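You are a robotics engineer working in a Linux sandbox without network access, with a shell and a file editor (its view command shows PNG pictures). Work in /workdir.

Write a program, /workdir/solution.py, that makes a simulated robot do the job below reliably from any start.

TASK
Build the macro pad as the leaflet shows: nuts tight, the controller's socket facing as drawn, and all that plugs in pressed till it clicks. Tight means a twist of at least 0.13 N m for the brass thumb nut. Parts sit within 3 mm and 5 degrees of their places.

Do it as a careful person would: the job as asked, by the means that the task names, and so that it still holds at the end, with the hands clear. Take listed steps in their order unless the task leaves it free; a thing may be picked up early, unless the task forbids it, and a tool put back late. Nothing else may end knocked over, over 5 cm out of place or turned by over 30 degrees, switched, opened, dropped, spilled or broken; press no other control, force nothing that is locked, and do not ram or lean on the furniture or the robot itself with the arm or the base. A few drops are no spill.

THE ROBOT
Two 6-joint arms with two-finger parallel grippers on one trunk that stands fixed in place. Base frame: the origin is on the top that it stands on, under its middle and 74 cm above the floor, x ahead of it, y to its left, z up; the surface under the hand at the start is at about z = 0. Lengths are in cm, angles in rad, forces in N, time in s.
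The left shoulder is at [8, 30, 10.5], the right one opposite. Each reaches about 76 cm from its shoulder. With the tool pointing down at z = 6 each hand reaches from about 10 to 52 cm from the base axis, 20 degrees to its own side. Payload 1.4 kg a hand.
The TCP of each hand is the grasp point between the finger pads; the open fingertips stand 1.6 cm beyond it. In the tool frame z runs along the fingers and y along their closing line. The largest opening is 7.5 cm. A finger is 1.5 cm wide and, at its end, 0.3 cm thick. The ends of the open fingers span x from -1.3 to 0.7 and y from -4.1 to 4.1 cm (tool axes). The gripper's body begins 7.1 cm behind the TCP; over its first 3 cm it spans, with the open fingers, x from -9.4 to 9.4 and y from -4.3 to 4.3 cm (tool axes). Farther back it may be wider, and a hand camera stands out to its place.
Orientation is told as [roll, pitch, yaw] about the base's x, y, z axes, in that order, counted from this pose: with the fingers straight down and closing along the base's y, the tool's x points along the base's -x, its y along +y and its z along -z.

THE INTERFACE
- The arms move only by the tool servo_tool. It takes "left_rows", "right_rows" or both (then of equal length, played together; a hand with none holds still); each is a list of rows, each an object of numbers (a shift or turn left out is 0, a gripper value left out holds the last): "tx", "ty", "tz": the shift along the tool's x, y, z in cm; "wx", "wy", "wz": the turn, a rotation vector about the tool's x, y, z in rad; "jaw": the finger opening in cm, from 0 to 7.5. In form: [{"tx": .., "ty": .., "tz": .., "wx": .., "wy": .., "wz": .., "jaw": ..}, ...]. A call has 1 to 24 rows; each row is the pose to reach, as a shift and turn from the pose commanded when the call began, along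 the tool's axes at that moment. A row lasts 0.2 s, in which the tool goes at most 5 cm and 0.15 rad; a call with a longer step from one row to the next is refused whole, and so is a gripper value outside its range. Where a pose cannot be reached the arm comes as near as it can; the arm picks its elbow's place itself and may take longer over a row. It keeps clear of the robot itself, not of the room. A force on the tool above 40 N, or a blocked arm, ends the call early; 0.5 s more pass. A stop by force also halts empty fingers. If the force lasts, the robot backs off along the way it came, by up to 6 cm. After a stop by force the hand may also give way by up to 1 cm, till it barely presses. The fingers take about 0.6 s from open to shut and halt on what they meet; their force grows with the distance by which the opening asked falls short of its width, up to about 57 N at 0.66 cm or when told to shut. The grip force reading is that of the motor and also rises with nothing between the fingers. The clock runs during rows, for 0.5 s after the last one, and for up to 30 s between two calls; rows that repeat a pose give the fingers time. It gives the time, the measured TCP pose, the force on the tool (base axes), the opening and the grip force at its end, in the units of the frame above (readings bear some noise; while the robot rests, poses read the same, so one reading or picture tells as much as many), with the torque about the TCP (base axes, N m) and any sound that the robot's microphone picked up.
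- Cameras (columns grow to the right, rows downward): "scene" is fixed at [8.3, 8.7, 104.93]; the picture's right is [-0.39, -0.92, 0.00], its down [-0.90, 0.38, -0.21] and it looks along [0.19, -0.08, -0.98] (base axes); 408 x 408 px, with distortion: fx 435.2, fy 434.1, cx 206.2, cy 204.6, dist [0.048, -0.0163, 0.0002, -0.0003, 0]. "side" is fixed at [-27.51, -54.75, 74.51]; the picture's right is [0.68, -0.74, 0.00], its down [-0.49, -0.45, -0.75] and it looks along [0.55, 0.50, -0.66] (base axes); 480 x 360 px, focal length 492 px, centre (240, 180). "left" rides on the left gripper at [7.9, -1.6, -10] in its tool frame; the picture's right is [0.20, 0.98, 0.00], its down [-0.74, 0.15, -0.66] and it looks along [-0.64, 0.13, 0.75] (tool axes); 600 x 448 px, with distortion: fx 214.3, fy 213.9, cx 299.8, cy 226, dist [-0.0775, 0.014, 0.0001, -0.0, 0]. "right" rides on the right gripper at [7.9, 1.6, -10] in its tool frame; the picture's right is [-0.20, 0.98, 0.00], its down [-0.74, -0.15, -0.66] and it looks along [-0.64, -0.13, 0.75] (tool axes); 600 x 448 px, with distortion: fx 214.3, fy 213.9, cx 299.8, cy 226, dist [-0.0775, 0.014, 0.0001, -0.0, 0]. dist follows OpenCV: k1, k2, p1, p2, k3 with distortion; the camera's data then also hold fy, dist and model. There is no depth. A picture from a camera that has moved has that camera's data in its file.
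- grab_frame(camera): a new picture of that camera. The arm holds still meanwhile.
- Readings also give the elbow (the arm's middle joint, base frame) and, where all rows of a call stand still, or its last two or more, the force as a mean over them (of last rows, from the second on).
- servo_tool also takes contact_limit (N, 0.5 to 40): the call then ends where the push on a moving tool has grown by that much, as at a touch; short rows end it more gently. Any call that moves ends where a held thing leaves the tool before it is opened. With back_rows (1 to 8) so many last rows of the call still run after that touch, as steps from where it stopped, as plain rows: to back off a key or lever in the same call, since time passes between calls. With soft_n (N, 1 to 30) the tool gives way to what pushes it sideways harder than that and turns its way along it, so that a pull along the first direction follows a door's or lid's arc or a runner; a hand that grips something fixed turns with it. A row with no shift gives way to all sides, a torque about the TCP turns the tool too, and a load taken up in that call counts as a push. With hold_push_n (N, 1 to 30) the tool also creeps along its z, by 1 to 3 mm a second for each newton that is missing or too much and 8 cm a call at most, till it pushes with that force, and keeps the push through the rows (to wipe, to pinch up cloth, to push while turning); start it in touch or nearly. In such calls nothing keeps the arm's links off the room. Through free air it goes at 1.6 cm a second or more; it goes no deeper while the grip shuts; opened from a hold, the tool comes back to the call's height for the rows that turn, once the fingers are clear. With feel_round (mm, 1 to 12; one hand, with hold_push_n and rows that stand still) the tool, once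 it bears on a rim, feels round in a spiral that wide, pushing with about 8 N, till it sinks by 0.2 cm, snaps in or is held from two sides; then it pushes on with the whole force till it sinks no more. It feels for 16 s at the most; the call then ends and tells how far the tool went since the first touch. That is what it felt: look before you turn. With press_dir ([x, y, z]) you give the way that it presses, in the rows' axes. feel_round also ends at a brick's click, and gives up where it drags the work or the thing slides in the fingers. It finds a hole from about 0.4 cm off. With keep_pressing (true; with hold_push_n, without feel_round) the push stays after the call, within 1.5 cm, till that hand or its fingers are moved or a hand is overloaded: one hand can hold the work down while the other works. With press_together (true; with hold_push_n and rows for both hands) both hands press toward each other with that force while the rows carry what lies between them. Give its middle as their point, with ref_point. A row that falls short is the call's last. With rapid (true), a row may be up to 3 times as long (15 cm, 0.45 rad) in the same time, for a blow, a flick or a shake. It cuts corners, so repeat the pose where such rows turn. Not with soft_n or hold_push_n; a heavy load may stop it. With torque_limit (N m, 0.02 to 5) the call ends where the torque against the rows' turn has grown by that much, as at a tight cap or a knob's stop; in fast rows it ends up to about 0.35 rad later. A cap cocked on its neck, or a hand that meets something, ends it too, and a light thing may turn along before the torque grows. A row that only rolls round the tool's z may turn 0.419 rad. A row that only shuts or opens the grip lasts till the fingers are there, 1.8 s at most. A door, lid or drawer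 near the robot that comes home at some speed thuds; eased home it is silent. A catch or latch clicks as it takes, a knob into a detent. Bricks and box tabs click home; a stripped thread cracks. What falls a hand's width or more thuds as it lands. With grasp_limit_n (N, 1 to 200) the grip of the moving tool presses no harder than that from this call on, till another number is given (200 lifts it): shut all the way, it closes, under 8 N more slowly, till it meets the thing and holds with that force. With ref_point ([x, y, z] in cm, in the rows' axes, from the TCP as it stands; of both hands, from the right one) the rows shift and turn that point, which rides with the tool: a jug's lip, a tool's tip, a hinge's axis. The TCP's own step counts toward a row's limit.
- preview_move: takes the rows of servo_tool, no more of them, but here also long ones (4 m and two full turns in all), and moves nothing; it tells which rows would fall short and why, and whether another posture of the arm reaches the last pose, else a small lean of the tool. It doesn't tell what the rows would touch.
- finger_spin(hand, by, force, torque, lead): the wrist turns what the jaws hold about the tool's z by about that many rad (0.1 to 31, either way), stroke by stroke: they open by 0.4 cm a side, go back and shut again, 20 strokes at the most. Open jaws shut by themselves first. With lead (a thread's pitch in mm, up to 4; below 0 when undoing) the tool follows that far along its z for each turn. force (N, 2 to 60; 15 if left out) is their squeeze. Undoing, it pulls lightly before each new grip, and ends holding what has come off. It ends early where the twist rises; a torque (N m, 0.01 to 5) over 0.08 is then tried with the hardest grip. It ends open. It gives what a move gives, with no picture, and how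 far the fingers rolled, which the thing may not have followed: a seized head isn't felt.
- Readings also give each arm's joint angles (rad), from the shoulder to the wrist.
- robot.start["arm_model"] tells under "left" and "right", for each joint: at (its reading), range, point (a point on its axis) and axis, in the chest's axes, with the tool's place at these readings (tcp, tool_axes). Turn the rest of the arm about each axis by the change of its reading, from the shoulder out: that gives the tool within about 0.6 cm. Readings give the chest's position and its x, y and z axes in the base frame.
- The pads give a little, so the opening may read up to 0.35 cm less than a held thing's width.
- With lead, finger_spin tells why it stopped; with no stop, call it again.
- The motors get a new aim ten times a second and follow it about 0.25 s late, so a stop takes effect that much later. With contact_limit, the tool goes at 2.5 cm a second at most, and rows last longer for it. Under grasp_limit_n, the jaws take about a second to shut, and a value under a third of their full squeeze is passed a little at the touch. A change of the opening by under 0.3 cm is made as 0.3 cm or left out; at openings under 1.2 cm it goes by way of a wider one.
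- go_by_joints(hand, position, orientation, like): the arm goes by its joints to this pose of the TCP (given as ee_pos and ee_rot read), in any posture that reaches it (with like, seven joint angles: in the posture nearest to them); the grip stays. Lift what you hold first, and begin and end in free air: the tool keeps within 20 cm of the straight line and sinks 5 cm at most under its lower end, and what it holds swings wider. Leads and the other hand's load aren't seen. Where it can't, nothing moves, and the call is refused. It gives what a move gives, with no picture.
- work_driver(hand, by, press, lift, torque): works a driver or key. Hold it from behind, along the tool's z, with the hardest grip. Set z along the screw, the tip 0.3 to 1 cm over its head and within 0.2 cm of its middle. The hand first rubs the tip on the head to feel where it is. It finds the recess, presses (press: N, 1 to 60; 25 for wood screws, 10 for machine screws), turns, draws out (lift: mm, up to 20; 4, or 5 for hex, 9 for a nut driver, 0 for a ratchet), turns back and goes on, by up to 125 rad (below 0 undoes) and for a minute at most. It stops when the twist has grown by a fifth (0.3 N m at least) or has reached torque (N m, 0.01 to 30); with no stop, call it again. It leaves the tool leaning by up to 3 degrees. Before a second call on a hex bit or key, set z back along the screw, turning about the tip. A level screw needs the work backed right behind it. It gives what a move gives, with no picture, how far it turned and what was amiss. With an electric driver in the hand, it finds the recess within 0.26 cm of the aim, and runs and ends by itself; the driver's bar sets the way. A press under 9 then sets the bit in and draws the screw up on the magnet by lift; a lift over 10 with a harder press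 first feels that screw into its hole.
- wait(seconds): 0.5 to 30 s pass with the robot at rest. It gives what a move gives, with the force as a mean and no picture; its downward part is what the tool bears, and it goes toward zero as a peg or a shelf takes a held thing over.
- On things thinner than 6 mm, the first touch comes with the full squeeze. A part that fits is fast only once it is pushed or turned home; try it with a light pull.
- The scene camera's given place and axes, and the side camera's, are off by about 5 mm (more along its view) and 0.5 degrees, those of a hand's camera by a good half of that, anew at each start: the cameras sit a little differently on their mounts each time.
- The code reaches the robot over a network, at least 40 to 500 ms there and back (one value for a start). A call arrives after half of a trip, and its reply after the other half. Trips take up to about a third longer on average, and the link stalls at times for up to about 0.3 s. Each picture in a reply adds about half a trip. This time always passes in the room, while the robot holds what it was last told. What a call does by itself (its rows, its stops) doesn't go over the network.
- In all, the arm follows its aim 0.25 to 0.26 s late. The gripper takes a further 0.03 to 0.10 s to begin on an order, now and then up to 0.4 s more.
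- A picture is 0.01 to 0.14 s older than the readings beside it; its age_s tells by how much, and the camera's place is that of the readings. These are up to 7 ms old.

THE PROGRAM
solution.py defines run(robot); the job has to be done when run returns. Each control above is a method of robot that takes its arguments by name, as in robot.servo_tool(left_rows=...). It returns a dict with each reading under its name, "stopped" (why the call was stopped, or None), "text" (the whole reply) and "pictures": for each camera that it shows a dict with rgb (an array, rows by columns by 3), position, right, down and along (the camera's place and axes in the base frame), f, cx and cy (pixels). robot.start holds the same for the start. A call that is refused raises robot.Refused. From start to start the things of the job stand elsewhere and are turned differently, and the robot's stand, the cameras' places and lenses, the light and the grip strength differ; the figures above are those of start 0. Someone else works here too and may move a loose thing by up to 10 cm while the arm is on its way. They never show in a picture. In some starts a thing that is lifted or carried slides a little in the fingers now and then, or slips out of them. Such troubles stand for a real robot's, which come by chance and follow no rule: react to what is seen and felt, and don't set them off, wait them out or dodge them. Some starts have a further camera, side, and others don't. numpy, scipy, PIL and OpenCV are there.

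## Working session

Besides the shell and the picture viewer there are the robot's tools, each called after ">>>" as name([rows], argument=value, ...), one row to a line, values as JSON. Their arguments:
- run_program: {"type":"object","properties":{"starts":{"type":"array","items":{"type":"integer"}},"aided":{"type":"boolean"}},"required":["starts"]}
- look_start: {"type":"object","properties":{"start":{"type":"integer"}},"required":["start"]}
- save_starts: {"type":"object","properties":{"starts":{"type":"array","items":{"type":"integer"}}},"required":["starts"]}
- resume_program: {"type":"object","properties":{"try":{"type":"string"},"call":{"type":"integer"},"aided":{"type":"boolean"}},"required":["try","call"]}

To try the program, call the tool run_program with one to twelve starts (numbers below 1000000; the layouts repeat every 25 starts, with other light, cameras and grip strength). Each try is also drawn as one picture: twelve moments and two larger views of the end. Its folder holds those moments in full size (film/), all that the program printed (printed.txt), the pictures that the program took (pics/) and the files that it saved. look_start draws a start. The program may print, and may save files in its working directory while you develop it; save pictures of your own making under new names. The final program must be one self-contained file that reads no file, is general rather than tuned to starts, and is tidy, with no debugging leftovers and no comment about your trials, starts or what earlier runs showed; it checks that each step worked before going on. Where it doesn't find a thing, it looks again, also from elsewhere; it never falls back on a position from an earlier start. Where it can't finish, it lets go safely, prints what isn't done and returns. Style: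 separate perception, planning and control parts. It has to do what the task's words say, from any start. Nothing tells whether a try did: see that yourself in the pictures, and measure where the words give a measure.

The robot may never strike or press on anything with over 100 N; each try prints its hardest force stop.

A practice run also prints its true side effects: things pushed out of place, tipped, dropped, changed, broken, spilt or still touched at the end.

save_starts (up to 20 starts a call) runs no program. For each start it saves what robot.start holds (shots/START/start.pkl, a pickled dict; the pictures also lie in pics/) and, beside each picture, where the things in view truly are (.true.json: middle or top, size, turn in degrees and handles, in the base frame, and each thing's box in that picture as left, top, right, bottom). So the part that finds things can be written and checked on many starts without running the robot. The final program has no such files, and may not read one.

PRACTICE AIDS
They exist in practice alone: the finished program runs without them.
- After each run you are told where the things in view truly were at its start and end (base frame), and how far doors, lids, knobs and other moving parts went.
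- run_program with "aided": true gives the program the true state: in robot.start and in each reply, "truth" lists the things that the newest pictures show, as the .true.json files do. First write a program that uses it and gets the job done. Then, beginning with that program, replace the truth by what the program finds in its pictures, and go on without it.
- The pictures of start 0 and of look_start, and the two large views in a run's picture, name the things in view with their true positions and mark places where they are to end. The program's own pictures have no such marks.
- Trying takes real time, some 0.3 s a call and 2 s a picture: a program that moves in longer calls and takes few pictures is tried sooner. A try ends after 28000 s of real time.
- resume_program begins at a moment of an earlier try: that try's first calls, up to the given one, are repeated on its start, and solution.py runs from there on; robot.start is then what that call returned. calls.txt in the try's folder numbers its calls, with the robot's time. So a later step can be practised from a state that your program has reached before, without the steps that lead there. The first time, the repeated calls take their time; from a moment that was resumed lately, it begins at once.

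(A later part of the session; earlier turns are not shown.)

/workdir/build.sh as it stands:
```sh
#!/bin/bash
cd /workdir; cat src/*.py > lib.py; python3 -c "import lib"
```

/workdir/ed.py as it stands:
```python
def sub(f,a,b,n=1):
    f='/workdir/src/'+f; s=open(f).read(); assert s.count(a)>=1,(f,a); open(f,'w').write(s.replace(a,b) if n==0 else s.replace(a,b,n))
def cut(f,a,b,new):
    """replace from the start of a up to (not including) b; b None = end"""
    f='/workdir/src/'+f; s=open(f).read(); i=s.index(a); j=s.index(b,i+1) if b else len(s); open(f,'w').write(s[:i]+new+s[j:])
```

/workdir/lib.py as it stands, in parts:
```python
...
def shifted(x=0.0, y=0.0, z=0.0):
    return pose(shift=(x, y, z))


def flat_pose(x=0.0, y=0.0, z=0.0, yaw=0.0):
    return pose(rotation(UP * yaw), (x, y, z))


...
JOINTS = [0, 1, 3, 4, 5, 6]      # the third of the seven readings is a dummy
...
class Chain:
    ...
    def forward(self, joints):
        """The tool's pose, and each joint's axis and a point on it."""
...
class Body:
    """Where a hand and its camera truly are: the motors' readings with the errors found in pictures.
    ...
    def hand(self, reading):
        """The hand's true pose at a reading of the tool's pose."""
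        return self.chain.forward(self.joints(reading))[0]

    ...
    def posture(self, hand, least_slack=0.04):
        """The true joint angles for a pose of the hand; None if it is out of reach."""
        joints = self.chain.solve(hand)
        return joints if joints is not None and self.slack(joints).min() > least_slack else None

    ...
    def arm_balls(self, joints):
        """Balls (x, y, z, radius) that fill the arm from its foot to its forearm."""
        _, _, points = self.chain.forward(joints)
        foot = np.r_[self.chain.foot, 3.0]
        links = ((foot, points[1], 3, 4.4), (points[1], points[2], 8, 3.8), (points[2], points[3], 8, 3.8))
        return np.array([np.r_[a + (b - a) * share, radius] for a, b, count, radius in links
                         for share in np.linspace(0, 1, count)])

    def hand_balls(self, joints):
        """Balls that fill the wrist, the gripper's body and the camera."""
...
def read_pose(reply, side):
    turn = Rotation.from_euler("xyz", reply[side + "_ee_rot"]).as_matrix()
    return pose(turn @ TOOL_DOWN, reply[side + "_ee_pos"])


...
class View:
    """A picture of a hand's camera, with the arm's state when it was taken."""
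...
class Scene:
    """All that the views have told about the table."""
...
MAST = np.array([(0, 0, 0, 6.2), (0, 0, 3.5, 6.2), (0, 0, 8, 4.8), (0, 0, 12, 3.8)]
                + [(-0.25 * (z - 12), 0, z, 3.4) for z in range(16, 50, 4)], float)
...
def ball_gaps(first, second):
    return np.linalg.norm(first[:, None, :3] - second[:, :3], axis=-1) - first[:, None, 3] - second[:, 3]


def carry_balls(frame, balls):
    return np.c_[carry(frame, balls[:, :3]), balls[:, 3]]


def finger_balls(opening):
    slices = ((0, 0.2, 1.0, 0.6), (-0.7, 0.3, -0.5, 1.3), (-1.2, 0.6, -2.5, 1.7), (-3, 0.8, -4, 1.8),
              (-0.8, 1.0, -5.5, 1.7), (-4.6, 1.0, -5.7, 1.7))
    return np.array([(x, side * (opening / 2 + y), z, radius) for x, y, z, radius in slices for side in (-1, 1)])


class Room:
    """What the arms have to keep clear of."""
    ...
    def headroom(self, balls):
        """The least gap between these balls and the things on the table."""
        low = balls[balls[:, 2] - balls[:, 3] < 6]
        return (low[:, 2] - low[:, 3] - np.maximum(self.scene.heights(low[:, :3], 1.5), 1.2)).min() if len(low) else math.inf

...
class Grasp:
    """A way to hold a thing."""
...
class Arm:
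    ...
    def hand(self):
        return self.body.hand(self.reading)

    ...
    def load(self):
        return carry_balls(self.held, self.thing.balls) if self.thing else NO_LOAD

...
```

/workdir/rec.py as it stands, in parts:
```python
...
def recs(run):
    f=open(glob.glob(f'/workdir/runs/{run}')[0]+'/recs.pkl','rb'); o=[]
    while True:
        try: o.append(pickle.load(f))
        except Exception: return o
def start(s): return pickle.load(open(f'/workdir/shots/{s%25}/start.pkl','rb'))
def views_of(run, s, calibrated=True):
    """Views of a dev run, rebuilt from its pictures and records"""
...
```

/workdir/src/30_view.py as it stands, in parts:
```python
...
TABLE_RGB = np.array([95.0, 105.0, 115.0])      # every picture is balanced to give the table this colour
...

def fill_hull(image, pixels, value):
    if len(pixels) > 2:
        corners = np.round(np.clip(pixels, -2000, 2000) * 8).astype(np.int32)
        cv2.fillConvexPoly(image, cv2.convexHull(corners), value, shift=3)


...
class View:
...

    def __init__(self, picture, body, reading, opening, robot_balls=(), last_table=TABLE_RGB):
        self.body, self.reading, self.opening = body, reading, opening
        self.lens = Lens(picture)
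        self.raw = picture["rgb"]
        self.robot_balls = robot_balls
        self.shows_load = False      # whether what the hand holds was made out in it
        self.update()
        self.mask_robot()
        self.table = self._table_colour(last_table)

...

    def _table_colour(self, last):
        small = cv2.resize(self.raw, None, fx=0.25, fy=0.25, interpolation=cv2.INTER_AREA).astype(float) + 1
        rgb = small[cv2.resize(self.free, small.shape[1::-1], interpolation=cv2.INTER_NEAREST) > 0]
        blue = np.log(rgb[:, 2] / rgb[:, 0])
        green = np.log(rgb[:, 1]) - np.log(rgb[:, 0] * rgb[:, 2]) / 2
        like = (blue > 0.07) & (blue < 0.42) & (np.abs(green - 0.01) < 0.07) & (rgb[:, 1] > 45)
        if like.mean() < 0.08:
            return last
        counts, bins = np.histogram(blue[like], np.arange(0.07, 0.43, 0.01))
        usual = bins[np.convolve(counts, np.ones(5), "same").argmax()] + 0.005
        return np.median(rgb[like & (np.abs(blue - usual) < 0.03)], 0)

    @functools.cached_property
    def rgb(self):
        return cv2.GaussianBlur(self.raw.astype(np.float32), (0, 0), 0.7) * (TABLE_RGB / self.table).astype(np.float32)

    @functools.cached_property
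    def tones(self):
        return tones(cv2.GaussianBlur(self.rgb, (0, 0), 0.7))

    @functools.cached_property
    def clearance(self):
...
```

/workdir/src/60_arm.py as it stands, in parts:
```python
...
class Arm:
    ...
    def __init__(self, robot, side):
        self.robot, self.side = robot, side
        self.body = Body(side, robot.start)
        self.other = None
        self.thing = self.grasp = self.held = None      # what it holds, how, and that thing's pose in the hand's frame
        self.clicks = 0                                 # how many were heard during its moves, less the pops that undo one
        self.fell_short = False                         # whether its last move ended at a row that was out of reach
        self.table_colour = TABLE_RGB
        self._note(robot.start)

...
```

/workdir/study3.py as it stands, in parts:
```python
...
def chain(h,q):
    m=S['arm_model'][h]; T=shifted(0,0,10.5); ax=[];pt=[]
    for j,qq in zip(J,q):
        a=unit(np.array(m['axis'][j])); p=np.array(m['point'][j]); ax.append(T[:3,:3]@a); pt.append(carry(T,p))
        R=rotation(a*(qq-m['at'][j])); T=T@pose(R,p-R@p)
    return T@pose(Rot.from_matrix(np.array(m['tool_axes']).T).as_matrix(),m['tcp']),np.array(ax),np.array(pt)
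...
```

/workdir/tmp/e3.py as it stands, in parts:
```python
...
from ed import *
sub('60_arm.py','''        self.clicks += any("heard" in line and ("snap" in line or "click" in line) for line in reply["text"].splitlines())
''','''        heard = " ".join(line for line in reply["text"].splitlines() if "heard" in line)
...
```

```bash
cd /workdir; cat rec.py ck.py mkdev.sh mkexp.sh; cat tmp/exp2.py; ls runs | tail -30 | tr '\n' ' '; ls shots | tr '\n' ' '; cat devtail.py
```

```text
from lib import *
from dev import *
np.set_printoptions(suppress=True,linewidth=200,precision=2)
NAMED={t.name:t for t in LAYERS+PARTS}
def recs(run):
    f=open(glob.glob(f'/workdir/runs/{run}')[0]+'/recs.pkl','rb'); o=[]
    while True:
        try: o.append(pickle.load(f))
        except Exception: return o
def start(s): return pickle.load(open(f'/workdir/shots/{s%25}/start.pkl','rb'))
def views_of(run, s, calibrated=True):
    """Views of a dev run, rebuilt from its pictures and records"""
    d=glob.glob(f'/workdir/runs/{run}')[0]; R=recs(run); S=start(s)
    fs=sorted((f[:-4] for f in glob.glob(d+'/pics/*.png') if not f.split('/')[-1].startswith('000')),key=lambda f:int(f.split('/')[-1].split('_')[0]))
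    B={k:Body(k,S) for k in ('left','right')}; out=[]
    class Lazy:
        def __len__(s): return min(len(R),len(fs))
        def __getitem__(s,i):
            if i>=len(s): raise IndexError
            r=R[i]; b=Body(r['side'],S); b.errors=r['errors']; b.mount=r['mount']; assert fs[i].endswith(r['side'])
            v=View(loadpic(fs[i]),b,r['reading'],r['opening'],r['balls'],r['table']); v.rec=r; v.file=fs[i]; return v
    return Lazy()
from rec import *
import lib, gzip, time
def load(run, step):
    class U(pickle.Unpickler):
        def persistent_load(self, k): return None if k == 'robot' else NAMED[k]
        def find_class(self, m, n): return getattr(lib,n) if isinstance(getattr(lib,n.split('.')[0],None), type) and '.' not in n else super().find_class(m, n)
    return U(gzip.open(f'/workdir/runs/{run}/'+(f'step{step:02}' if step!='last' else 'last')+'.pkl.gz')).load()
def show(f): return f"{f[:3,3]} y{np.degrees(yaw_of(f)):.0f} t{np.degrees(tilt_of(f)):.1f}"
#!/bin/bash
# ./mkdev.sh "limit=600, stop_on_trouble=True"
cd /workdir; ./build.sh || exit 1; d=/workdir/snap/$(date +%H%M%S); mkdir -p $d
(cat lib.py; sed "s|^#OPTIONS|OPT.update($1)|" devtail.py) > $d/prog.py
echo "import sys; sys.path.insert(0,'$d')
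from prog import run" > solution.py; rm -f tmp/stop; cd tmp; python3 -c "import sys; sys.path.insert(0,'..'); import solution"
#!/bin/bash
# ./mkexp.sh < code  (code defines run(robot), with all of prog's names)
cd /workdir; ./build.sh || exit 1; d=/workdir/snap/$(date +%H%M%S); mkdir -p $d
(cat lib.py devtail.py; cat) > $d/prog.py
echo "import sys; sys.path.insert(0,'$d')
from prog import run" > solution.py; rm -f tmp/stop; cd tmp; python3 -c "import sys; sys.path.insert(0,'..'); import solution"
def run(robot):
  global GENTLE
  spy = Spy(robot); start = int(os.getcwd().split('start')[-1].split('/')[0]); OPT['limit'] = 900
  try:
    if start == 4:
        D.B = B = Builder(spy); H = B.handler; H.survey()
        def verbose(old, arm, rows, **k):
            r = old(arm, rows, **k); P('    play', len(rows), show(arm.hand), 'J', D.reply[arm.side + '_joint angles'], feel(arm)); return r
        wrap(Arm, 'play')(verbose)
        for _ in range(3):
            try:
                H.recover(); f = H.locate(KNOB); H.put_aside(KNOB, f, B.planner.aside(KNOB, f, lambda p: True))
                if distance(H.locate(KNOB), f) > 3: break
            except Trouble: pass
        return
    D.B = B = Builder(spy); H = B.handler; H.survey(); S = B.scene
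    for rep in range(4):
      for part in (DISPLAY, SWITCHES['red']):
        GENTLE = (0, 7)[(rep + start) % 2]
        try:
            H.recover(); f = H.locate(part); B.planner.tried.clear()
            m = B.planner.ranked(part, f, lambda b, g: [(0, None)] if g.fitting and (part is not DISPLAY or g.yaw in ACROSS) else [])
            if not m or m[0].cost > 2.5:
                H.put_aside(part, f, B.planner.aside(part, f, lambda p: True)); continue
            arm = H.take(part, f, m[0])
            if arm:
                P('TILT', part.name, GENTLE, arm.opening, true_of(part, arm.hand @ arm.held)); H.put_down(arm, levelled(f, 0))
        except Trouble: pass
    rng = np.random.default_rng(start); GENTLE = 7
    for part in [DISPLAY, CONTROLLER, NUT, KNOB, SWITCHES['blue'], CAPS['red'], SWITCHES['green'], CAPS['yellow'], SWITCHES['yellow'], CAPS['blue']]:
        try:
            H.recover(); f = S.whereabouts(part)
            if f is None: continue
            m = B.planner.ranked(part, f, lambda b, g: [(0, None)] if g.fitting else [])
            if not m or m[0].cost > 2.5: continue
            arm = H.take(part, f, m[0])
            if not arm: continue
            away = arm.hand[:2, 3] - arm.body.chain.foot; b = math.atan2(away[1], away[0]); b2 = b - np.sign(b + 1e-3) * 0.45
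            goal = tool_pose([*(arm.body.chain.foot + 28 * np.array([math.cos(b2), math.sin(b2)])), CRUISE], hand_yaw(arm.hand) + b2 - b)
            arm.follow([shifted(z=CRUISE - arm.hand[2, 3]) @ arm.hand]); n = max(int(distance(goal, arm.hand) / 2.4), 4)
            rows = [arm._row(arm.body.reading_for(blend(arm.hand, goal, (i + 1) / n)), 3.5 if i >= n - 4 else None) for i in range(n)]
            arm.thing = arm.grasp = None; arm.play(rows); H.look(arm)
            n = TN.get(part.name, part.name.replace(' switch', ' key switch'))
            P('DROP', part.name, [(t['centre'], t['tilt']) for t in D.truth if n in t['name']], arm.hand[:2, 3])
        except Trouble: pass
  except BaseException: P('EXCEPTION', traceback.format_exc())
  finally: P('end real', time.time() - D.t0)
030_start6 031_start0 031_start12 031_start6 032_start6 033_start1 033_start15 033_start16 033_start17 033_start18 033_start6 034_start16 035_start1 035_start12 035_start19 035_start20 035_start4 035_start8 036_start1 037_start19 038_start12 038_start19 038_start21 038_start22 038_start23 038_start24 038_start3 038_start4 038_start6 038_start8 0 1 10 11 12 13 14 15 16 17 18 19 2 20 21 22 23 24 25 26 27 3 4 5 6 7 8 9 
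# ------------------------------------------------ development wrappers (not part of the final program)
import pickle, time, traceback, os, json, gzip, copy
np.set_printoptions(suppress=True, linewidth=200, precision=2, floatmode='maxprec')
OPT = dict(limit=1e9, stop_on_trouble=False, last_step=None, resume=None)
#OPTIONS
class D: t0 = time.time(); t = 0; calls = 0; truth = []; reply = {}; log = open('log.txt', 'w', buffering=1); step = 0; B = None; recs = open('recs.pkl', 'wb')
class Enough(BaseException): pass
def P(*a): print(f"{D.t:6.1f} c{D.calls}", *a, file=D.log)
def deg(t): return t * [1, 1, 1, 57.3, 57.3, 57.3]
def show(f): return f"{f[:3,3]} y{np.degrees(yaw_of(f)):.0f} t{np.degrees(tilt_of(f)):.1f}"
TN = {'base': 'macro pad base', 'circuit board': 'green circuit board', 'spacer': 'white spacer', 'switch plate': 'macro pad switch plate', 'top frame': 'orange top frame', 'controller': 'blue controller board'}
def true_of(thing, near):
    n = TN.get(thing.name, thing.name.replace(' switch', ' key switch'))
    c = [t for t in D.truth if n in t['name']]
    if not c: return 'true ?'
    t = min(c, key=lambda t: norm(np.array(t['centre']) - near[:3, 3]))
    mid = (thing.corners[:, 2].min() * (thing in LAYERS) + max(thing.relief(np.zeros(3), 20), 1.5 * ('switch' in thing.name and thing not in LAYERS), 1.2 * (thing is CONTROLLER))) / 2
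    d = np.array(t['centre']) - carry(near, [0, 0, mid])
    return f"true-bel {d} dy{wrapped(t['yaw'] - np.degrees(yaw_of(near)), 360 / (thing.turns or 3600)):.0f} tilt{t['tilt']}"
NAMED = {t.name: t for t in LAYERS + PARTS}
class Pk(pickle.Pickler):
    def persistent_id(self, o):
        if isinstance(o, (Plate, Part)): return o.name
        if isinstance(o, Spy): return 'robot'
    def reducer_override(self, o):
        if isinstance(o, View):
            d = {k: v for k, v in vars(o).items() if k not in ('rgb', 'tones', 'clearance')}
            if 'raw' in d and all(o is not v for v in D.B.scene.views[-1:]): d['ground'] = o.ground; d.pop('raw'); d.pop('free')
            return View.__new__, (View,), d
        return NotImplemented
def checkpoint(name):
    with gzip.open(name + '.pkl.gz', 'wb', 1) as f: Pk(f).dump(D.B)
def load_checkpoint(path, robot):
    class U(pickle.Unpickler):
        def persistent_load(self, k): return robot if k == 'robot' else NAMED[k]
        def find_class(self, m, n): return globals()[n] if n.split('.')[0] in globals() and isinstance(globals().get(n), type) else super().find_class(m, n)
    return U(gzip.open(path)).load()
class Spy:
    def __init__(s, r): s.r, s.start, s.Refused = r, r.start, r.Refused
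    def __getattr__(s, name):
        def call(**k):
            if time.time() - D.t0 > OPT['limit'] or os.path.exists('/workdir/tmp/stop'): raise Enough()
            r = getattr(s.r, name)(**k); D.calls += 1; D.t = r.get('t', D.t); D.truth = r.get('truth') or D.truth
            if name != 'grab_frame':
                D.reply = r; x = [l for l in r['text'].split('\n') if l and not l.startswith(('left_', 'right_', 'left joints', 'right joints', 'chest', 't:', 'stops so far'))]
                if x: P('   !', x)
            return r
        return call
def wrap(owner, name):
    def deco(f):
        old = owner[name] if isinstance(owner, dict) else getattr(owner, name)
        new = lambda *a, **k: f(old, *a, **k)
        owner.__setitem__(name, new) if isinstance(owner, dict) else setattr(owner, name, new)
    return deco
G = globals()
def feel(arm): return f"w{arm.opening} gf{D.reply.get(arm.side+'_finger_force')} F{D.reply.get(arm.side+'_contact_force')}"
@wrap(Trouble, '__init__')
def _(old, self, *a):
    old(self, *a); P('TROUBLE', *a, [f.name for f in traceback.extract_stack() if f.name not in ('_', '<lambda>', 'run')][-5:])
    for arm in D.B.handler.arms:
        if arm.thing: P('   held', show(arm.hand @ arm.held), true_of(arm.thing, arm.hand @ arm.held), feel(arm))
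        elif arm.grasp: P('   fingers', show(arm.hand), feel(arm))
    if OPT['stop_on_trouble']: raise Enough()
@wrap(Arm, 'look')
def _(old, arm):
    v = old(arm); S = D.B.scene
    pickle.dump(dict(call=D.calls, side=arm.side, reading=arm.reading, opening=arm.opening, errors=arm.body.errors.copy(), mount=arm.body.mount, balls=v.robot_balls, table=v.table,
                     thing=arm.thing and arm.thing.name, held=arm.held, top=S.top and S.top.name, pad=S.pad if S.top in S.marks else None, truth=D.truth, step=D.step,
                     where=[f.name for f in traceback.extract_stack() if f.name not in ('_', '<lambda>', 'look')][-1]), D.recs); D.recs.flush()
    return v
@wrap(Handler, 'tour')
def _(old, *a, **k):
    v = old(*a, **k); P('tour', len(v), 'views'); return v
@wrap(Scene, 'take_stock')
def _(old, S, views):
    old(S, views); P('table', S.table_end, round(S.kit_end), 'leaflet', S.leaflets[S.leaflets[:, 1] < S.kit_end, 0].min())
    P('plates', *[f"{p.name[:4]} {show(m.frame)} n{len(m.sightings)};" for p, m in S.marks.items()])
    P('finds', *[f"{f.part.name} {f.score:.2f} {f.frame[:2,3].round(0)};" for f in S.finds])
@wrap(Scene, 'search')
def _(old, S, thing, views, near):
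    old(S, thing, views, near); f = S.whereabouts(thing); P('search', thing.name, len(views), 'views:', None if f is None else show(f) + ' ' + true_of(thing, f))
@wrap(Scene, 'confirm')
def _(old, S, thing, frame, view):
    f = old(S, thing, frame, view)
    P('  confirm', 'NO ' + true_of(thing, frame) if f is None else f"{deg(twist_of(inverse(frame) @ f))} {true_of(thing, f)}", [round(x.score, 2) for x in S.finds if x.part is thing]); return f
@wrap(Handler, 'take')
def _(old, H, thing, frame, m):
    g = m.grasp; P('take', thing.name, show(frame), m.body.side, f"cost {m.cost:.1f} yaw {np.degrees(g.yaw):.0f} at {g.hand[:3,3]} pitch {np.degrees(math.acos(min(-g.hand[2,2],1))):.0f} fit={g.fitting} touch={g.touching}")
    arm = old(H, thing, frame, m)
    if arm: P('  taken', feel(arm), 'held', deg(twist_of(g.hand @ arm.held)), true_of(thing, arm.hand @ arm.held))
    return arm
@wrap(Handler, 'put_down')
def _(old, H, arm, place):
    t = arm.thing; P('put', t.name, show(place)); old(H, arm, place); f = H.scene.marks[t].frame if t in LAYERS else H.scene.finds[-1].frame; P('  put', show(f), true_of(t, f))
@wrap(Fit, '__init__')
def _(old, f, *a):
    old(f, *a); D.fit = f
@wrap(G, 'in_hand')
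def _(old, view, thing, guess):
    r = old(view, thing, guess); f = D.fit; P('  in hand', 'ok' if r is not None else 'NO', f"{f.agreeing}/{f.shown}", deg(twist_of(view.hand) * 0 + np.r_[view.hand[:3, :3].T @ (f.frame - guess)[:3, 3], view.hand[:3, :3].T @ turn_vector(f.frame @ inverse(guess))]), true_of(thing, guess if r is None else r)); return r
@wrap(Scene, 'pad_in')
def _(old, S, view):
    was = S.pad; r = old(S, view); f = D.fit; P('  pad', f"{f.agreeing}/{f.shown} good={f.good}", 'NO' if r[0] is None else deg(twist_of(inverse(was) @ r[0]))[[0, 1, 2, 5]]); return r
@wrap(Scene, 'note_laid')
def _(old, S, plate, frame, pad, view):
    r = old(S, plate, frame, pad, view); f = D.fit; P('  laid', r, f"{f.agreeing}/{f.shown}", deg(twist_of(inverse(frame) @ f.frame)), true_of(plate, frame)); return r
@wrap(Builder, 'thread')
def _(old, B, arm, target, across):
    r = old(B, arm, target, across); P('  thread', r is not None, across, deg(twist_of(inverse(B.scene.pad @ target) @ arm.hand @ arm.held)), feel(arm)); return r
@wrap(Fitter, 'touch_rim')
def _(old, F, across, yaw):
    h = F.arm.held; old(F, across, yaw); P('  rim', F.offset(), 'held moved', (F.arm.held - h)[:3, 3], feel(F.arm), true_of(F.seat.part, F.arm.hand @ F.arm.held), f"yaw {np.degrees(wrapped(hand_yaw(F.arm.hand) - yaw_of(F.pad))):.0f}")
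@wrap(Fitter, 'seek')
def _(old, F, search, hops):
    D.hops = []; D.F = F; r = old(F, search, hops); D.F = None; P('  seek', r, len(D.hops), *D.hops); return r
@wrap(Arm, 'nudge')
def _(old, arm, s):
    old(arm, s)
    if getattr(D, 'F', None): D.hops.append(D.F.offset())
    elif arm.thing in LAYERS and len(s) > 20: P('  wiggle', deg(twist_of(inverse(D.B.scene.pad @ shifted(z=POST_TOP + arm.thing.thickness)) @ arm.hand @ arm.held)), feel(arm))
@wrap(Handler, 'close_on')
def _(old, H, arm, thing, frame, grasp, rise):
    r = old(H, arm, thing, frame, grasp, rise)
    if thing in PARTS: P('  closed', feel(arm), deg(twist_of(inverse(frame @ grasp.hand) @ arm.hand)))
    return r
@wrap(Fitter, 'work_in')
def _(old, F):
    c = D.calls; old(F)
    if D.calls > c: D.hops.append(f'W{F.offset()[2]:.2f}')
@wrap(Fitter, 'press')
def _(old, F):
    old(F); r = F.clicked(); P('  home' if F.arm.thing else '  TOP', r, F.offset(), feel(F.arm), true_of(F.seat.part, F.arm.hand @ F.arm.held)); return r
@wrap(Arm, 'twirl')
def _(old, arm, place, yaw, jaw, step, **k):
    y = hand_yaw(arm.hand); r = old(arm, place, yaw, jaw, step, **k)
    if k != {'rapid': True}:
        n = sorted((t for t in D.truth if 'nut' in t['name']), key=lambda t: norm(np.array(t['centre']) - place))[:1]
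        P('  twirl', r, k.get('torque_limit'), f"{wrapped(hand_yaw(arm.hand) - y):.2f}", arm.hand[:3, 3] - place, feel(arm), 'Tz', D.reply[arm.side + '_torque'][2], [(t['centre'][2], t['yaw']) for t in n])
    return r
def run(robot):
    spy = Spy(robot); first = 0
    try:
        if OPT['resume']:
            D.B = B = load_checkpoint(OPT['resume'], spy); first = int(OPT['resume'].split('step')[-1][:2]); r = spy.wait(seconds=.5)
            for arm in B.handler.arms: arm._note(r)
        else: D.B = B = Builder(spy)
        for D.step, (name, step, args) in list(enumerate(B.steps()))[first:]:
            P(f"===== {D.step} {name} (real {time.time() - D.t0:.0f} s, cpu {time.process_time():.0f})")
            if D.step in OPT.get('skip', ()): continue
            if D.step: checkpoint(f'step{D.step:02}')
            if B.attempt(step, args): 
                P('GAVE UP'); print('gave up', name)
                if D.step < 8 or not OPT.get('go_on'): break
            if D.step == OPT['last_step']: break
        else: P('DONE'); print('done')
        B.attempt(B.withdraw, ())
    except Enough: P('ENOUGH'); checkpoint('last')
    except Exception: P('EXCEPTION', traceback.format_exc()); print('exception'); checkpoint('last')
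    P(f"end real {time.time() - D.t0:.0f} s")
def restore(robot, run, step):
    spy = Spy(robot); D.B = B = load_checkpoint(f'/workdir/runs/{run}/step{step:02}.pkl.gz' if step != 'last' else f'/workdir/runs/{run}/last.pkl.gz', spy); r = spy.wait(seconds=.5)
    for arm in B.handler.arms: arm._note(r)
    return B
```

```bash
cd /workdir; cat > t.py <<'E'
from rec import *
def stat(rgb_img, free):
    small = cv2.resize(rgb_img, None, fx=0.25, fy=0.25, interpolation=cv2.INTER_AREA).astype(float) + 1
    rgb = small[cv2.resize(free, small.shape[1::-1], interpolation=cv2.INTER_NEAREST) > 0]
    rgb = rgb[rgb[:,1]>45]
    blue = np.log(rgb[:, 2] / rgb[:, 0]); green = np.log(rgb[:, 1]) - np.log(rgb[:, 0] * rgb[:, 2]) / 2
    H,a,b=np.histogram2d(blue,green,[np.arange(-.2,.7,.01),np.arange(-.2,.2,.01)]); H=cv2.GaussianBlur(H,(0,0),1.2); i,j=np.unravel_index(H.argmax(),H.shape)
    m=(abs(blue-a[i]-.005)<.03)&(abs(green-b[j]-.005)<.03)
    return np.median(blue[m]),np.median(green[m]),np.median(rgb[m,1]),m.mean()
for s in range(28):
    S=pickle.load(open(f'shots/{s}/start.pkl','rb')); o=[]
    for k in ('left','right'):
        b=Body(k,S); v=View(S['pictures'][k],b,read_pose(S,k),7.5); t=v.table
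        o+=[np.array(stat(v.raw,v.free)).round(3), np.round([np.log(t[2]/t[0]), np.log(t[1])-np.log(t[0]*t[2])/2],2)]
    print(s,*o)
V=views_of('038_start21',21)
for i in range(14):
    v=V[i]; t=v.table; print(v.file[-12:], np.array(stat(v.raw,v.free)), t, np.round([np.log(t[2]/t[0]), np.log(t[1])-np.log(t[0]*t[2])/2],2))
E
python3 t.py; head -30 runs/038_start21/log.txt | cut -c1-400
```

```text
0 [ 0.2   0.01 99.    0.38] [0.19 0.01] [  0.17   0.04 106.     0.34] [0.17 0.04]
1 [ 0.33  0.01 99.    0.42] [0.33 0.01] [  0.31   0.01 115.     0.4 ] [0.32 0.01]
2 [  0.16  -0.01 124.     0.37] [ 0.16 -0.01] [  0.11  -0.02 141.     0.34] [ 0.1  -0.02]
3 [  0.2   -0.01 110.     0.4 ] [ 0.2  -0.01] [  0.23  -0.02 109.     0.44] [ 0.23 -0.02]
4 [  0.27   0.01 108.     0.45] [0.28 0.01] [ 0.3  -0.   99.    0.43] [ 0.31 -0.  ]
5 [ 0.17  0.02 93.    0.39] [0.16 0.02] [ -0.16   0.01 109.     0.32] [0.11 0.01]
6 [ 0.33 -0.02 95.    0.38] [ 0.33 -0.02] [  0.29  -0.01 105.     0.36] [ 0.3  -0.01]
7 [  0.27   0.02 125.     0.41] [0.28 0.02] [  0.14  -0.   123.     0.45] [ 0.15 -0.01]
8 [ 0.16  0.02 81.    0.39] [0.16 0.02] [ 0.14  0.03 92.    0.43] [0.14 0.04]
9 [  0.2    0.02 101.     0.34] [0.19 0.02] [ 0.16  0.01 86.    0.39] [0.17 0.02]
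10 [  0.15  -0.   110.     0.37] [ 0.16 -0.  ] [  0.15  -0.01 136.     0.5 ] [ 0.16 -0.01]
11 [  0.15  -0.   136.     0.44] [0.16 0.  ] [  0.23   0.02 120.     0.42] [0.24 0.02]
12 [  0.23  -0.02 100.     0.41] [ 0.23 -0.02] [ -0.1   -0.01 117.     0.32] [ 0.19 -0.02]
13 [  0.1   -0.01 133.     0.35] [ 0.1  -0.01] [  0.14  -0.01 115.     0.32] [ 0.15 -0.01]
14 [  0.23   0.02 110.     0.4 ] [0.23 0.02] [-0.03  0.04 88.    0.36] [0.26 0.03]
15 [  0.25   0.01 112.     0.37] [0.26 0.  ] [  0.23  -0.01 121.     0.39] [ 0.23 -0.02]
16 [  0.18   0.   103.     0.42] [ 0.18 -0.  ] [ 0.24  0.   82.    0.52] [0.23 0.  ]
17 [  0.21   0.03 108.     0.46] [0.21 0.02] [  0.21   0.02 112.     0.45] [0.22 0.01]
18 [  0.25   0.01 123.     0.42] [0.26 0.  ] [  0.2    0.01 127.     0.32] [0.2  0.01]
19 [  0.23  -0.   105.     0.35] [ 0.23 -0.  ] [  0.26   0.01 105.     0.42] [0.26 0.  ]
20 [  0.2    0.03 125.     0.45] [0.2  0.03] [  0.23   0.03 135.     0.48] [0.24 0.03]
21 [  0.45  -0.06 100.     0.38] [ 0.14 -0.05] [ 0.36  0.01 93.    0.37] [0.36 0.01]
22 [  0.23  -0.01 103.     0.38] [ 0.23 -0.  ] [ 0.24  0.01 93.    0.41] [0.24 0.01]
23 [  0.22  -0.01 120.     0.34] [ 0.23 -0.02] [  0.22  -0.01 106.     0.35] [ 0.22 -0.01]
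24 [  0.19   0.   106.     0.4 ] [ 0.18 -0.  ] [ -0.08   0.03 117.     0.34] [0.19 0.03]
25 [  0.13  -0.02 115.     0.4 ] [ 0.13 -0.02] [  0.16  -0.01 136.     0.32] [ 0.16 -0.  ]
26 [  0.18   0.02 113.     0.41] [0.18 0.02] [  0.25   0.02 103.     0.47] [0.26 0.02]
27 [  0.28   0.02 137.     0.37] [0.28 0.02] [  0.3    0.02 124.     0.35] [0.29 0.02]
ics/002_left [  0.45  -0.06 102.     0.61] [145. 147. 166.] [ 0.14 -0.05]
ics/005_left [ 0.45 -0.06 98.    0.62] [145. 147. 166.] [ 0.14 -0.05]
ics/007_left [ 0.45 -0.06 95.    0.53] [145. 147. 166.] [ 0.14 -0.05]
ics/010_left [  0.44  -0.06 109.     0.52] [145. 147. 166.] [ 0.14 -0.05]
ics/012_left [ 0.44 -0.06 99.    0.51] [146. 147. 166.] [ 0.13 -0.06]
cs/016_right [ 0.36  0.01 95.    0.47] [ 79.  95. 113.] [0.36 0.01]
cs/019_right [  0.36   0.01 100.     0.52] [ 83. 100. 120.] [0.37 0.  ]
cs/023_right [ 0.36  0.01 81.    0.43] [68. 81. 97.] [ 0.36 -0.  ]
cs/026_right [ 0.36  0.01 91.    0.42] [ 76.  91. 108.] [0.35 0.  ]
cs/029_right [  0.37   0.   101.     0.5 ] [ 84. 101. 121.] [0.36 0.  ]
cs/031_right [  0.36   0.   117.     0.6 ] [ 97. 117. 140.] [0.37 0.  ]
cs/034_right [ 0.36  0.01 87.    0.52] [ 72.  87. 103.] [0.36 0.01]
cs/036_right [ 0.36  0.01 92.    0.51] [ 77.  92. 109.] [0.35 0.  ]
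cs/039_right [  0.37   0.   110.     0.64] [ 91. 110. 132.] [0.37 0.  ]
  69.0 c34 tour 18 views
  69.0 c34 table -55.0 20 leaflet 62.0
  69.0 c34 plates top  [39.65  5.55  1.5 ] y90 t0.0 n9; circ [ 21.11 -44.1    1.  ] y165 t9.1 n9; spac [ 39.67 -41.56   1.41] y90 t0.1 n7; cork [ 39.66 -18.03   1.4 ] y90 t0.3 n6; base [ 25.5  -19.45   0.88] y93 t0.5 n9;
  69.0 c34 finds red keycap 0.99 [ 11. -17.]; knob 0.94 [14. -8.]; yellow switch 0.94 [ 15. -26.]; blue switch 0.94 [ 28. -35.]; green switch 0.93 [ 21. -39.]; blue keycap 0.93 [ 19. -22.]; red switch 0.93 [ 15. -35.]; yellow keycap 0.89 [54. 10.]; nut 0.87 [ 34. -23.]; nut 0.85 [33.  4.]; green keycap 0.67 [33. -9.]; controller 0.64 [ 33. -13.]; nut 0.64 [ 57. -20.]; blue switch 0.64 [ 56. -22.];
 165.4 c69 tour 16 views
 165.4 c69 search display 16 views: None
 165.4 c69 TROUBLE the display is not to be seen ['_run_module_as_main', '_run_code', '<module>', 'locate']
 165.4 c69 take red switch [ 15.44 -35.2    0.  ] y-28 t0.0 right cost 2.1 yaw -45 at [0.   0.   1.86] pitch 0 fit=False touch=False
 173.3 c71   confirm [ 0.08  0.05  0.    0.    0.   -1.65] true-bel [-0.03  0.1   0.05] dy0 tilt0 [np.float64(1.0)]
 182.8 c78   closed w2.05 gf53.1 F[0.8, 0.2, 0.0] [ 0.09 -0.04  0.02 -0.25 -0.23  0.05]
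 184.6 c80   in hand ok 23/26 [ 0.01 -0.01 -0.01  0.   -0.    0.  ] true-bel [-0.04  0.15  0.06] dy0 tilt1
 184.6 c80   taken w2.05 gf53.6 F[1.7, 0.2, -1.4] held [ 0.04 -0.06  0.03 -0.   -0.   -0.  ] true-bel [-0.04  0.14  0.07] dy0 tilt1
 184.6 c80 put red switch [ 32. -39.   0.] y-28 t0.0
 195.5 c86   put [ 31.96 -39.02   0.  ] y-28 t0.0 true-bel [-0.06  0.22  0.05] dy1 tilt0
 269.4 c122 tour 16 views
 269.4 c122 search display 16 views: [ 60.61 -21.06   0.  ] y75 t0.0 true-bel [-45.71  23.36   0.01] dy-61 tilt0
 269.4 c122 take display [ 60.61 -21.06   0.  ] y75 t0.0 right cost 2.4 yaw -90 at [-0.    0.61  1.96] pitch 23 fit=False touch=False
 279.3 c123    ! ["right hand out of reach, approached as far as the arm can: row 12 (row 12: the arm can't take that pose from this posture; short by 0.6 cm and 0.017 rad)"]
 280.3 c125   confirm NO true-bel [-45.71  23.36   0.01] dy-61 tilt0 []
 280.3 c125 take red switch [ 31.96 -39.02   0.  ] y-28 t0.0 right cost 0.0 yaw 0 at [0.  0.  2.4] pitch 0 fit=True touch=False
 282.4 c126    ! ['stopped in row 4 (right hand): the force on the tool passed its limit at 40 N (the readings are from after the stop); the commanded pose is now the measured one']
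 282.4 c126 TROUBLE stopped in row 4 (right hand): the force on the tool passed its limit at 40 N (the readings are from after the stop); the commanded pose is now the measured one ['<module>', 'take', 'travel', 'follow', 'play']
 282.4 c126 search display 1 views: None
 290.7 c132 tour 3 views
 290.7 c132 search display 3 views: None
 362.4 c166 tour 16 views
 362.4 c166 search display 16 views: None
 362.4 c166 TROUBLE the display is not to be seen ['_run_module_as_main', '_run_code', '<module>', 'locate']
 362.4 c166 take red switch [ 31.96 -39.02   0.  ] y-28 t0.0 right cost 0.0 yaw 0 at [0.  0.  2.4] pitch 0 fit=True touch=False
 370.7 c168   confirm [-0.06  0.11  0.    0.    0.    0.61] true-bel [-0.06  0.1   0.05] dy0 tilt0 [np.float64(0.98)]
```

```bash
cd /workdir; cat ed.py; python3 - <<'E'
from ed import *
cut('30_view.py', "    def _table_colour(self, last):", "    @functools.cached_property\n    def rgb", '''    def _table_colour(self, last):
        """The table's colour in this picture: near the last one if that is known, else the bluest of the common colours."""
        small = cv2.resize(self.raw, None, fx=0.25, fy=0.25, interpolation=cv2.INTER_AREA).astype(float) + 1
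        rgb = small[(cv2.resize(self.free, small.shape[1::-1], interpolation=cv2.INTER_NEAREST) > 0) & (small[..., 1] > 45)]
        if last is None:
            counts, blues, greens = np.histogram2d(*hue(rgb).T, [np.arange(-0.2, 0.8, 0.01), np.arange(-0.2, 0.2, 0.01)])
            counts = cv2.GaussianBlur(counts, (0, 0), 1.5)
            blue, green = np.argwhere((counts == cv2.dilate(counts, np.ones((13, 13)))) & (counts > 0.4 * counts.max()))[-1]
            return np.median(rgb[(np.abs(hue(rgb) - [blues[blue], greens[green]]) < 0.04).all(1)], 0)
        like = (np.abs(hue(rgb) - hue(last)) < 0.04).all(1)
        return np.median(rgb[like], 0) if like.sum() > 0.05 * small[..., 0].size else last

''')
sub('30_view.py', "def fill_hull(", '''def hue(rgb):
    """Blueness and greenness, as logarithms."""
    r, g, b = np.moveaxis(np.log(rgb), -1, 0)
    return np.stack([b - r, g - (r + b) / 2], -1)


def fill_hull(''')
sub('30_view.py', "robot_balls=(), last_table=TABLE_RGB)", "robot_balls=(), last_table=None)")
sub('60_arm.py', "self.table_colour = TABLE_RGB", "self.table_colour = None")
E
./build.sh; cat > t.py <<'E'
from rec import *
for s in range(28):
    S=pickle.load(open(f'shots/{s}/start.pkl','rb')); o=[]
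    for k in ('left','right'):
        b=Body(k,S); v=View(S['pictures'][k],b,read_pose(S,k),7.5); o+=[hue(v.table)]
    print(s,*o,end='; ')
E
python3 t.py; grep -E "body|play" runs/038_start4/log.txt | cut -c1-260 | sed -n 1,14p; ls -d runs/*start1 runs/*start21
```

```text
def sub(f,a,b,n=1):
    f='/workdir/src/'+f; s=open(f).read(); assert s.count(a)>=1,(f,a); open(f,'w').write(s.replace(a,b) if n==0 else s.replace(a,b,n))
def cut(f,a,b,new):
    """replace from the start of a up to (not including) b; b None = end"""
    f='/workdir/src/'+f; s=open(f).read(); i=s.index(a); j=s.index(b,i+1) if b else len(s); open(f,'w').write(s[:i]+new+s[j:])
0 [0.2  0.01] [0.17 0.05]; 1 [0.33 0.01] [0.32 0.01]; 2 [ 0.16 -0.01] [ 0.11 -0.02]; 3 [ 0.2  -0.01] [ 0.24 -0.02]; 4 [0.28 0.01] [ 0.31 -0.  ]; 5 [0.15 0.02] [0.11 0.01]; 6 [ 0.34 -0.01] [ 0.29 -0.02]; 7 [0.29 0.02] [ 0.15 -0.01]; 8 [0.15 0.03] [0.14 0.02]; 9 [0.19 0.02] [0.15 0.01]; 10 [ 0.16 -0.  ] [ 0.16 -0.01]; 11 [0.16 0.  ] [0.24 0.02]; 12 [ 0.24 -0.01] [ 0.18 -0.01]; 13 [ 0.1  -0.01] [ 0.14 -0.01]; 14 [0.23 0.01] [0.26 0.03]; 15 [0.26 0.  ] [ 0.23 -0.01]; 16 [0.19 0.01] [0.23 0.  ]; 17 [0.21 0.02] [0.22 0.01]; 18 [0.25 0.  ] [0.2  0.01]; 19 [ 0.23 -0.  ] [0.25 0.01]; 20 [0.2  0.03] [0.24 0.03]; 21 [ 0.44 -0.07] [0.35 0.  ]; 22 [ 0.22 -0.01] [0.25 0.01]; 23 [ 0.22 -0.01] [ 0.22 -0.01]; 24 [0.18 0.01] [0.18 0.03]; 25 [ 0.14 -0.01] [ 0.17 -0.01]; 26 [0.18 0.02] [0.25 0.01]; 27 [0.28 0.02] [0.3  0.02];   60.8 c33 finds yellow switch 0.99 [ 12. -57.]; green keycap 0.97 [16. -6.]; red keycap 0.97 [ 10. -21.]; nut 0.92 [ 45. -15.]; green switch 0.92 [ 14. -49.]; nut 0.91 [ 32. -42.]; red switch 0.91 [ 17. -40.]; blue keycap 0.90 [ 45. -45.]; knob 0.89 [ 12. -35
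  77.8 c34    ! ["right hand out of reach, approached as far as the arm can: row 15 (row 15: the arm would meet the robot's body; short by 1.6 cm and 0.0 rad)"]
  77.8 c34     play 15 [ 13.89 -37.45   7.64] y87 t157.5 J [-1.157, -0.159, 0.0, 2.307, 1.363, 1.419, 0.443] w2.92 gf0.1 F[-0.9, 0.3, -0.2]
  78.6 c35     play 1 [ 13.86 -35.85   6.51] y86 t157.2 J [-1.122, -0.194, 0.0, 2.389, 1.321, 1.41, 0.487] w2.92 gf0.1 F[0.0, -1.1, -0.3]
  79.9 c37    ! ["right hand out of reach, approached as far as the arm can: row 2 (row 2: the arm would meet the robot's body; short by 1.3 cm and 0.0 rad)"]
  79.9 c37     play 2 [ 12.89 -35.82   5.6 ] y86 t156.7 J [-1.183, -0.195, 0.0, 2.429, 1.29, 1.419, 0.424] w2.92 gf0.1 F[0.1, -0.5, 0.9]
  80.7 c38    ! ["right hand out of reach, approached as far as the arm can: row 1 (row 1: the arm would meet the robot's body; short by 1.6 cm and 0.0 rad)"]
  80.7 c38     play 1 [ 12.9  -35.82   5.6 ] y86 t156.7 J [-1.183, -0.195, 0.0, 2.429, 1.29, 1.419, 0.424] w2.92 gf0.0 F[-0.1, 0.0, 0.5]
  81.5 c39    ! ["right hand out of reach, approached as far as the arm can: row 1 (row 1: the arm would meet the robot's body; short by 1.3 cm and 0.0 rad)"]
  81.5 c39     play 2 [ 12.89 -35.82   5.6 ] y86 t156.7 J [-1.183, -0.195, 0.0, 2.429, 1.29, 1.419, 0.424] w2.92 gf0.0 F[0.1, -0.1, 0.1]
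  82.2 c40    ! ["right hand out of reach, approached as far as the arm can: row 1 (row 1: the arm would meet the robot's body; short by 2.7 cm and 0.017 rad)"]
  82.2 c40     play 1 [ 12.89 -35.81   5.6 ] y86 t156.7 J [-1.183, -0.195, 0.0, 2.429, 1.29, 1.419, 0.424] w2.92 gf0.2 F[0.0, 0.6, -0.2]
  83.0 c41    ! ["right hand out of reach, approached as far as the arm can: row 1 (row 1: the arm would meet the robot's body; short by 1.3 cm and 0.0 rad)"]
  83.0 c41     play 2 [ 12.89 -35.81   5.6 ] y86 t156.7 J [-1.183, -0.195, 0.0, 2.429, 1.29, 1.419, 0.424] w2.92 gf0.0 F[0.8, 0.1, 0.2]
runs/009_start1
runs/033_start1
runs/035_start1
runs/036_start1
runs/038_start21
```

```bash
cd /workdir; grep -c "meet the robot" runs/*/log.txt | grep -v ":0"; grep -E "take|would meet" runs/038_start4/log.txt | cut -c1-200 | uniq -f3 | head -8; cat > t.py <<'E'
from ck import *
S=start(4); b=Body('right',S)
def rep(J):
    J=np.array(J)[JOINTS]; links,g=b.arm_balls(J),b.hand_balls(J); hand=b.chain.forward(J)[0]
    moving=np.vstack([g[:-2],carry_balls(hand,finger_balls(2.9))]); G=ball_gaps(moving,links[:10]); i,j=np.unravel_index(G.argmin(),G.shape)
    G2=ball_gaps(moving,MAST)
    print(hand[:3,3], 'gap',G.min().round(2),i,j,moving[i],links[j], 'mast',G2.min().round(2), [ (k,G[k].min().round(1),G[k].argmin()) for k in np.argsort(G.min(1))[:5]])
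rep([-1.157, -0.159, 0.0, 2.307, 1.363, 1.419, 0.443]); rep([-1.122, -0.194, 0.0, 2.389, 1.321, 1.41, 0.487]); rep([-1.183, -0.195, 0.0, 2.429, 1.29, 1.419, 0.424])
print(b.chain.limits, b.chain.points)
E
python3 t.py
```

```text
runs/034_start16/log.txt:7
runs/038_start12/log.txt:1
runs/038_start4/log.txt:31
  60.8 c33 take knob [ 11.56 -35.28   0.  ] y-4 t0.0 right cost 2.9 yaw -90 at [ 0.   -0.61  1.96] pitch 23 fit=False touch=False
  77.8 c34    ! ["right hand out of reach, approached as far as the arm can: row 15 (row 15: the arm would meet the robot's body; short by 1.6 cm and 0.0 rad)"]
  79.9 c37    ! ["right hand out of reach, approached as far as the arm can: row 2 (row 2: the arm would meet the robot's body; short by 1.3 cm and 0.0 rad)"]
  80.7 c38    ! ["right hand out of reach, approached as far as the arm can: row 1 (row 1: the arm would meet the robot's body; short by 1.6 cm and 0.0 rad)"]
  81.5 c39    ! ["right hand out of reach, approached as far as the arm can: row 1 (row 1: the arm would meet the robot's body; short by 1.3 cm and 0.0 rad)"]
  82.2 c40    ! ["right hand out of reach, approached as far as the arm can: row 1 (row 1: the arm would meet the robot's body; short by 2.7 cm and 0.017 rad)"]
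  83.0 c41    ! ["right hand out of reach, approached as far as the arm can: row 1 (row 1: the arm would meet the robot's body; short by 1.3 cm and 0.0 rad)"]
  83.8 c42    ! ["right hand out of reach, approached as far as the arm can: row 1 (row 1: the arm would meet the robot's body; short by 2.6 cm and 0.017 rad)"]
[ 13.79 -36.84   7.71] gap 2.47 20 2 [ 11.68 -38.81   9.61   1.7 ] [  6.79 -31.83  10.5    4.4 ] mast 31.69 [(np.int64(20), np.float64(2.5), np.int64(2)), (np.int64(18), np.float64(2.5), np.int64(2)), (np.int64(16), np.float64(2.9), np.int64(2)), (np.int64(24), np.float64(3.1), np.int64(2)), (np.int64(22), np.float64(4.1), np.int64(2))]
[ 13.73 -35.24   6.53] gap 1.4 20 2 [ 11.63 -37.2    8.44   1.7 ] [  6.86 -31.8   10.5    4.4 ] mast 30.04 [(np.int64(20), np.float64(1.4), np.int64(2)), (np.int64(24), np.float64(1.6), np.int64(2)), (np.int64(18), np.float64(1.8), np.int64(1)), (np.int64(16), np.float64(1.9), np.int64(1)), (np.int64(22), np.float64(2.7), np.int64(2))]
[ 12.76 -35.18   5.69] gap 0.95 24 2 [ 10.26 -37.96  10.48   1.7 ] [  6.74 -31.85  10.5    4.4 ] mast 29.65 [(np.int64(24), np.float64(0.9), np.int64(2)), (np.int64(20), np.float64(1.1), np.int64(2)), (np.int64(18), np.float64(1.1), np.int64(1)), (np.int64(16), np.float64(1.4), np.int64(1)), (np.int64(6), np.float64(2.3), np.int64(2))]
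[[-2.58  3.02]
 [-1.54  2.06]
 [ 0.03  3.05]
 [-1.54  1.54]
 [ 0.03  3.11]
 [-2.06  2.06]] [[  5.99 -30.     6.41]
 [  6.92 -31.77  10.5 ]
 [ 11.4  -40.26  35.1 ]
 [ 23.15 -62.56  35.79]
 [ 25.05 -66.17  28.46]
 [ 23.23 -62.74  24.86]]
```

```bash
cd /workdir; grep -B2 "meet the robot" runs/038_start12/log.txt | cut -c1-260;  grep -B1 "meet the robot" runs/034_start16/log.txt | cut -c1-220 | head -8; cat > t.py <<'E'
from ck import *
S=start(4); b=Body('right',S)
R=recs('038_start4'); b.errors=R[-1]['errors']; b.mount=R[-1]['mount']
sc=Scene([b]); sc.table_end=-62; room=Room(sc)
f=flat_pose(11.56,-35.28,0,0)
out=[]
for yaw in np.arange(-5,7)*math.pi/6:
  for pitch in (0,-.2,.2,-.4,.4,-.55,.55,-.7,.7,-.85,.85):
    g=Grasp([0,0,.3+.55*abs(pitch)],yaw,pitch,1.88,1.1,0); gaps=[]
    for z in (0,1.4,2.6,3.5):
        hand=shifted(z=z)@f@g.hand; J=b.posture(hand,0.04)
        if J is None: gaps.append(-9); continue
        links,gr=b.arm_balls(J),b.hand_balls(J); moving=np.vstack([gr[:-2],carry_balls(hand,finger_balls(g.opening))])
        gaps.append(ball_gaps(moving,links[:10]).min())
    if min(gaps)>0: print(round(np.degrees(yaw)),pitch,np.array(gaps),round(room.headroom(gr),1))
E
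python3 t.py
```

```text
 112.5 c56   put [18.    4.97  0.  ] y104 t0.0 true-bel [0.2  0.03 0.01] dy0 tilt0
 112.5 c56 take red switch [  6.56 -16.8    0.  ] y44 t0.0 right cost 0.0 yaw 0 at [0.  0.  2.4] pitch 0 fit=True touch=False
 123.5 c59    ! ["right hand out of reach, approached as far as the arm can: row 14 (row 14: the arm would meet the robot's body; short by 0.4 cm and 0.0 rad)"]
 630.5 c1 dict_keys(['stopped', 'text', 'right hand would fall short', 'pictures']) right hand would fall short: row 1 (row 1: the arm would meet the robot's body; short by 10.1 cm and 0.506 rad; no clear posture reaches
 630.5 c1 every row is in reach 0.27811145782470703
 630.5 c1 (4, np.float64(-3.2), "right hand would fall short: row 1 (row 1: the arm would meet the robot's body; short by 8.7 cm and 0.105 rad; no clear posture reaches the last pose ")
 630.5 c1 (6, np.float64(-2.9), "right hand would fall short: row 1 (row 1: the arm would meet the robot's body; short by 8.7 cm and 0.122 rad; no clear posture reaches the last pose ")
 630.5 c1 (8, np.float64(-3.7), "right hand would fall short: row 1 (row 1: the arm would meet the robot's body; short by 8.3 cm and 0.122 rad; no clear posture reaches the last pose ")
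 630.5 c1 (10, np.float64(-3.4), "right hand would fall short: row 1 (row 1: the arm would meet the robot's body; short by 7.6 cm and 0.105 rad; no clear posture reaches the last pose ")
 630.5 c1 (12, np.float64(-2.7), "right hand would fall short: row 1 (row 1: the arm would meet the robot's body; short by 6.6 cm and 0.105 rad; no clear posture reaches the last pose ")
 630.5 c1 (14, np.float64(-1.6), "right hand would fall short: row 1 (row 1: the arm would meet the robot's body; short by 5.1 cm and 0.087 rad; no clear posture reaches the last pose ")
-120 0.7 [1.15 0.94 0.64 0.41] 3.9
-120 0.85 [1.27 1.13 0.84 0.55] 2.1
-90 0.4 [1.28 1.57 1.29 1.13] inf
-90 0.55 [1.6  1.51 1.57 1.24] inf
-90 0.7 [1.7  1.68 1.65 1.29] 3.9
-90 0.85 [2.04 1.91 1.68 1.33] 2.1
-60 0.7 [0.65 0.64 0.84 0.75] 3.9
-60 0.85 [1.47 1.38 1.14 1.07] 2.1
-30 0.85 [0.64 0.59 0.3  0.2 ] 2.1
```

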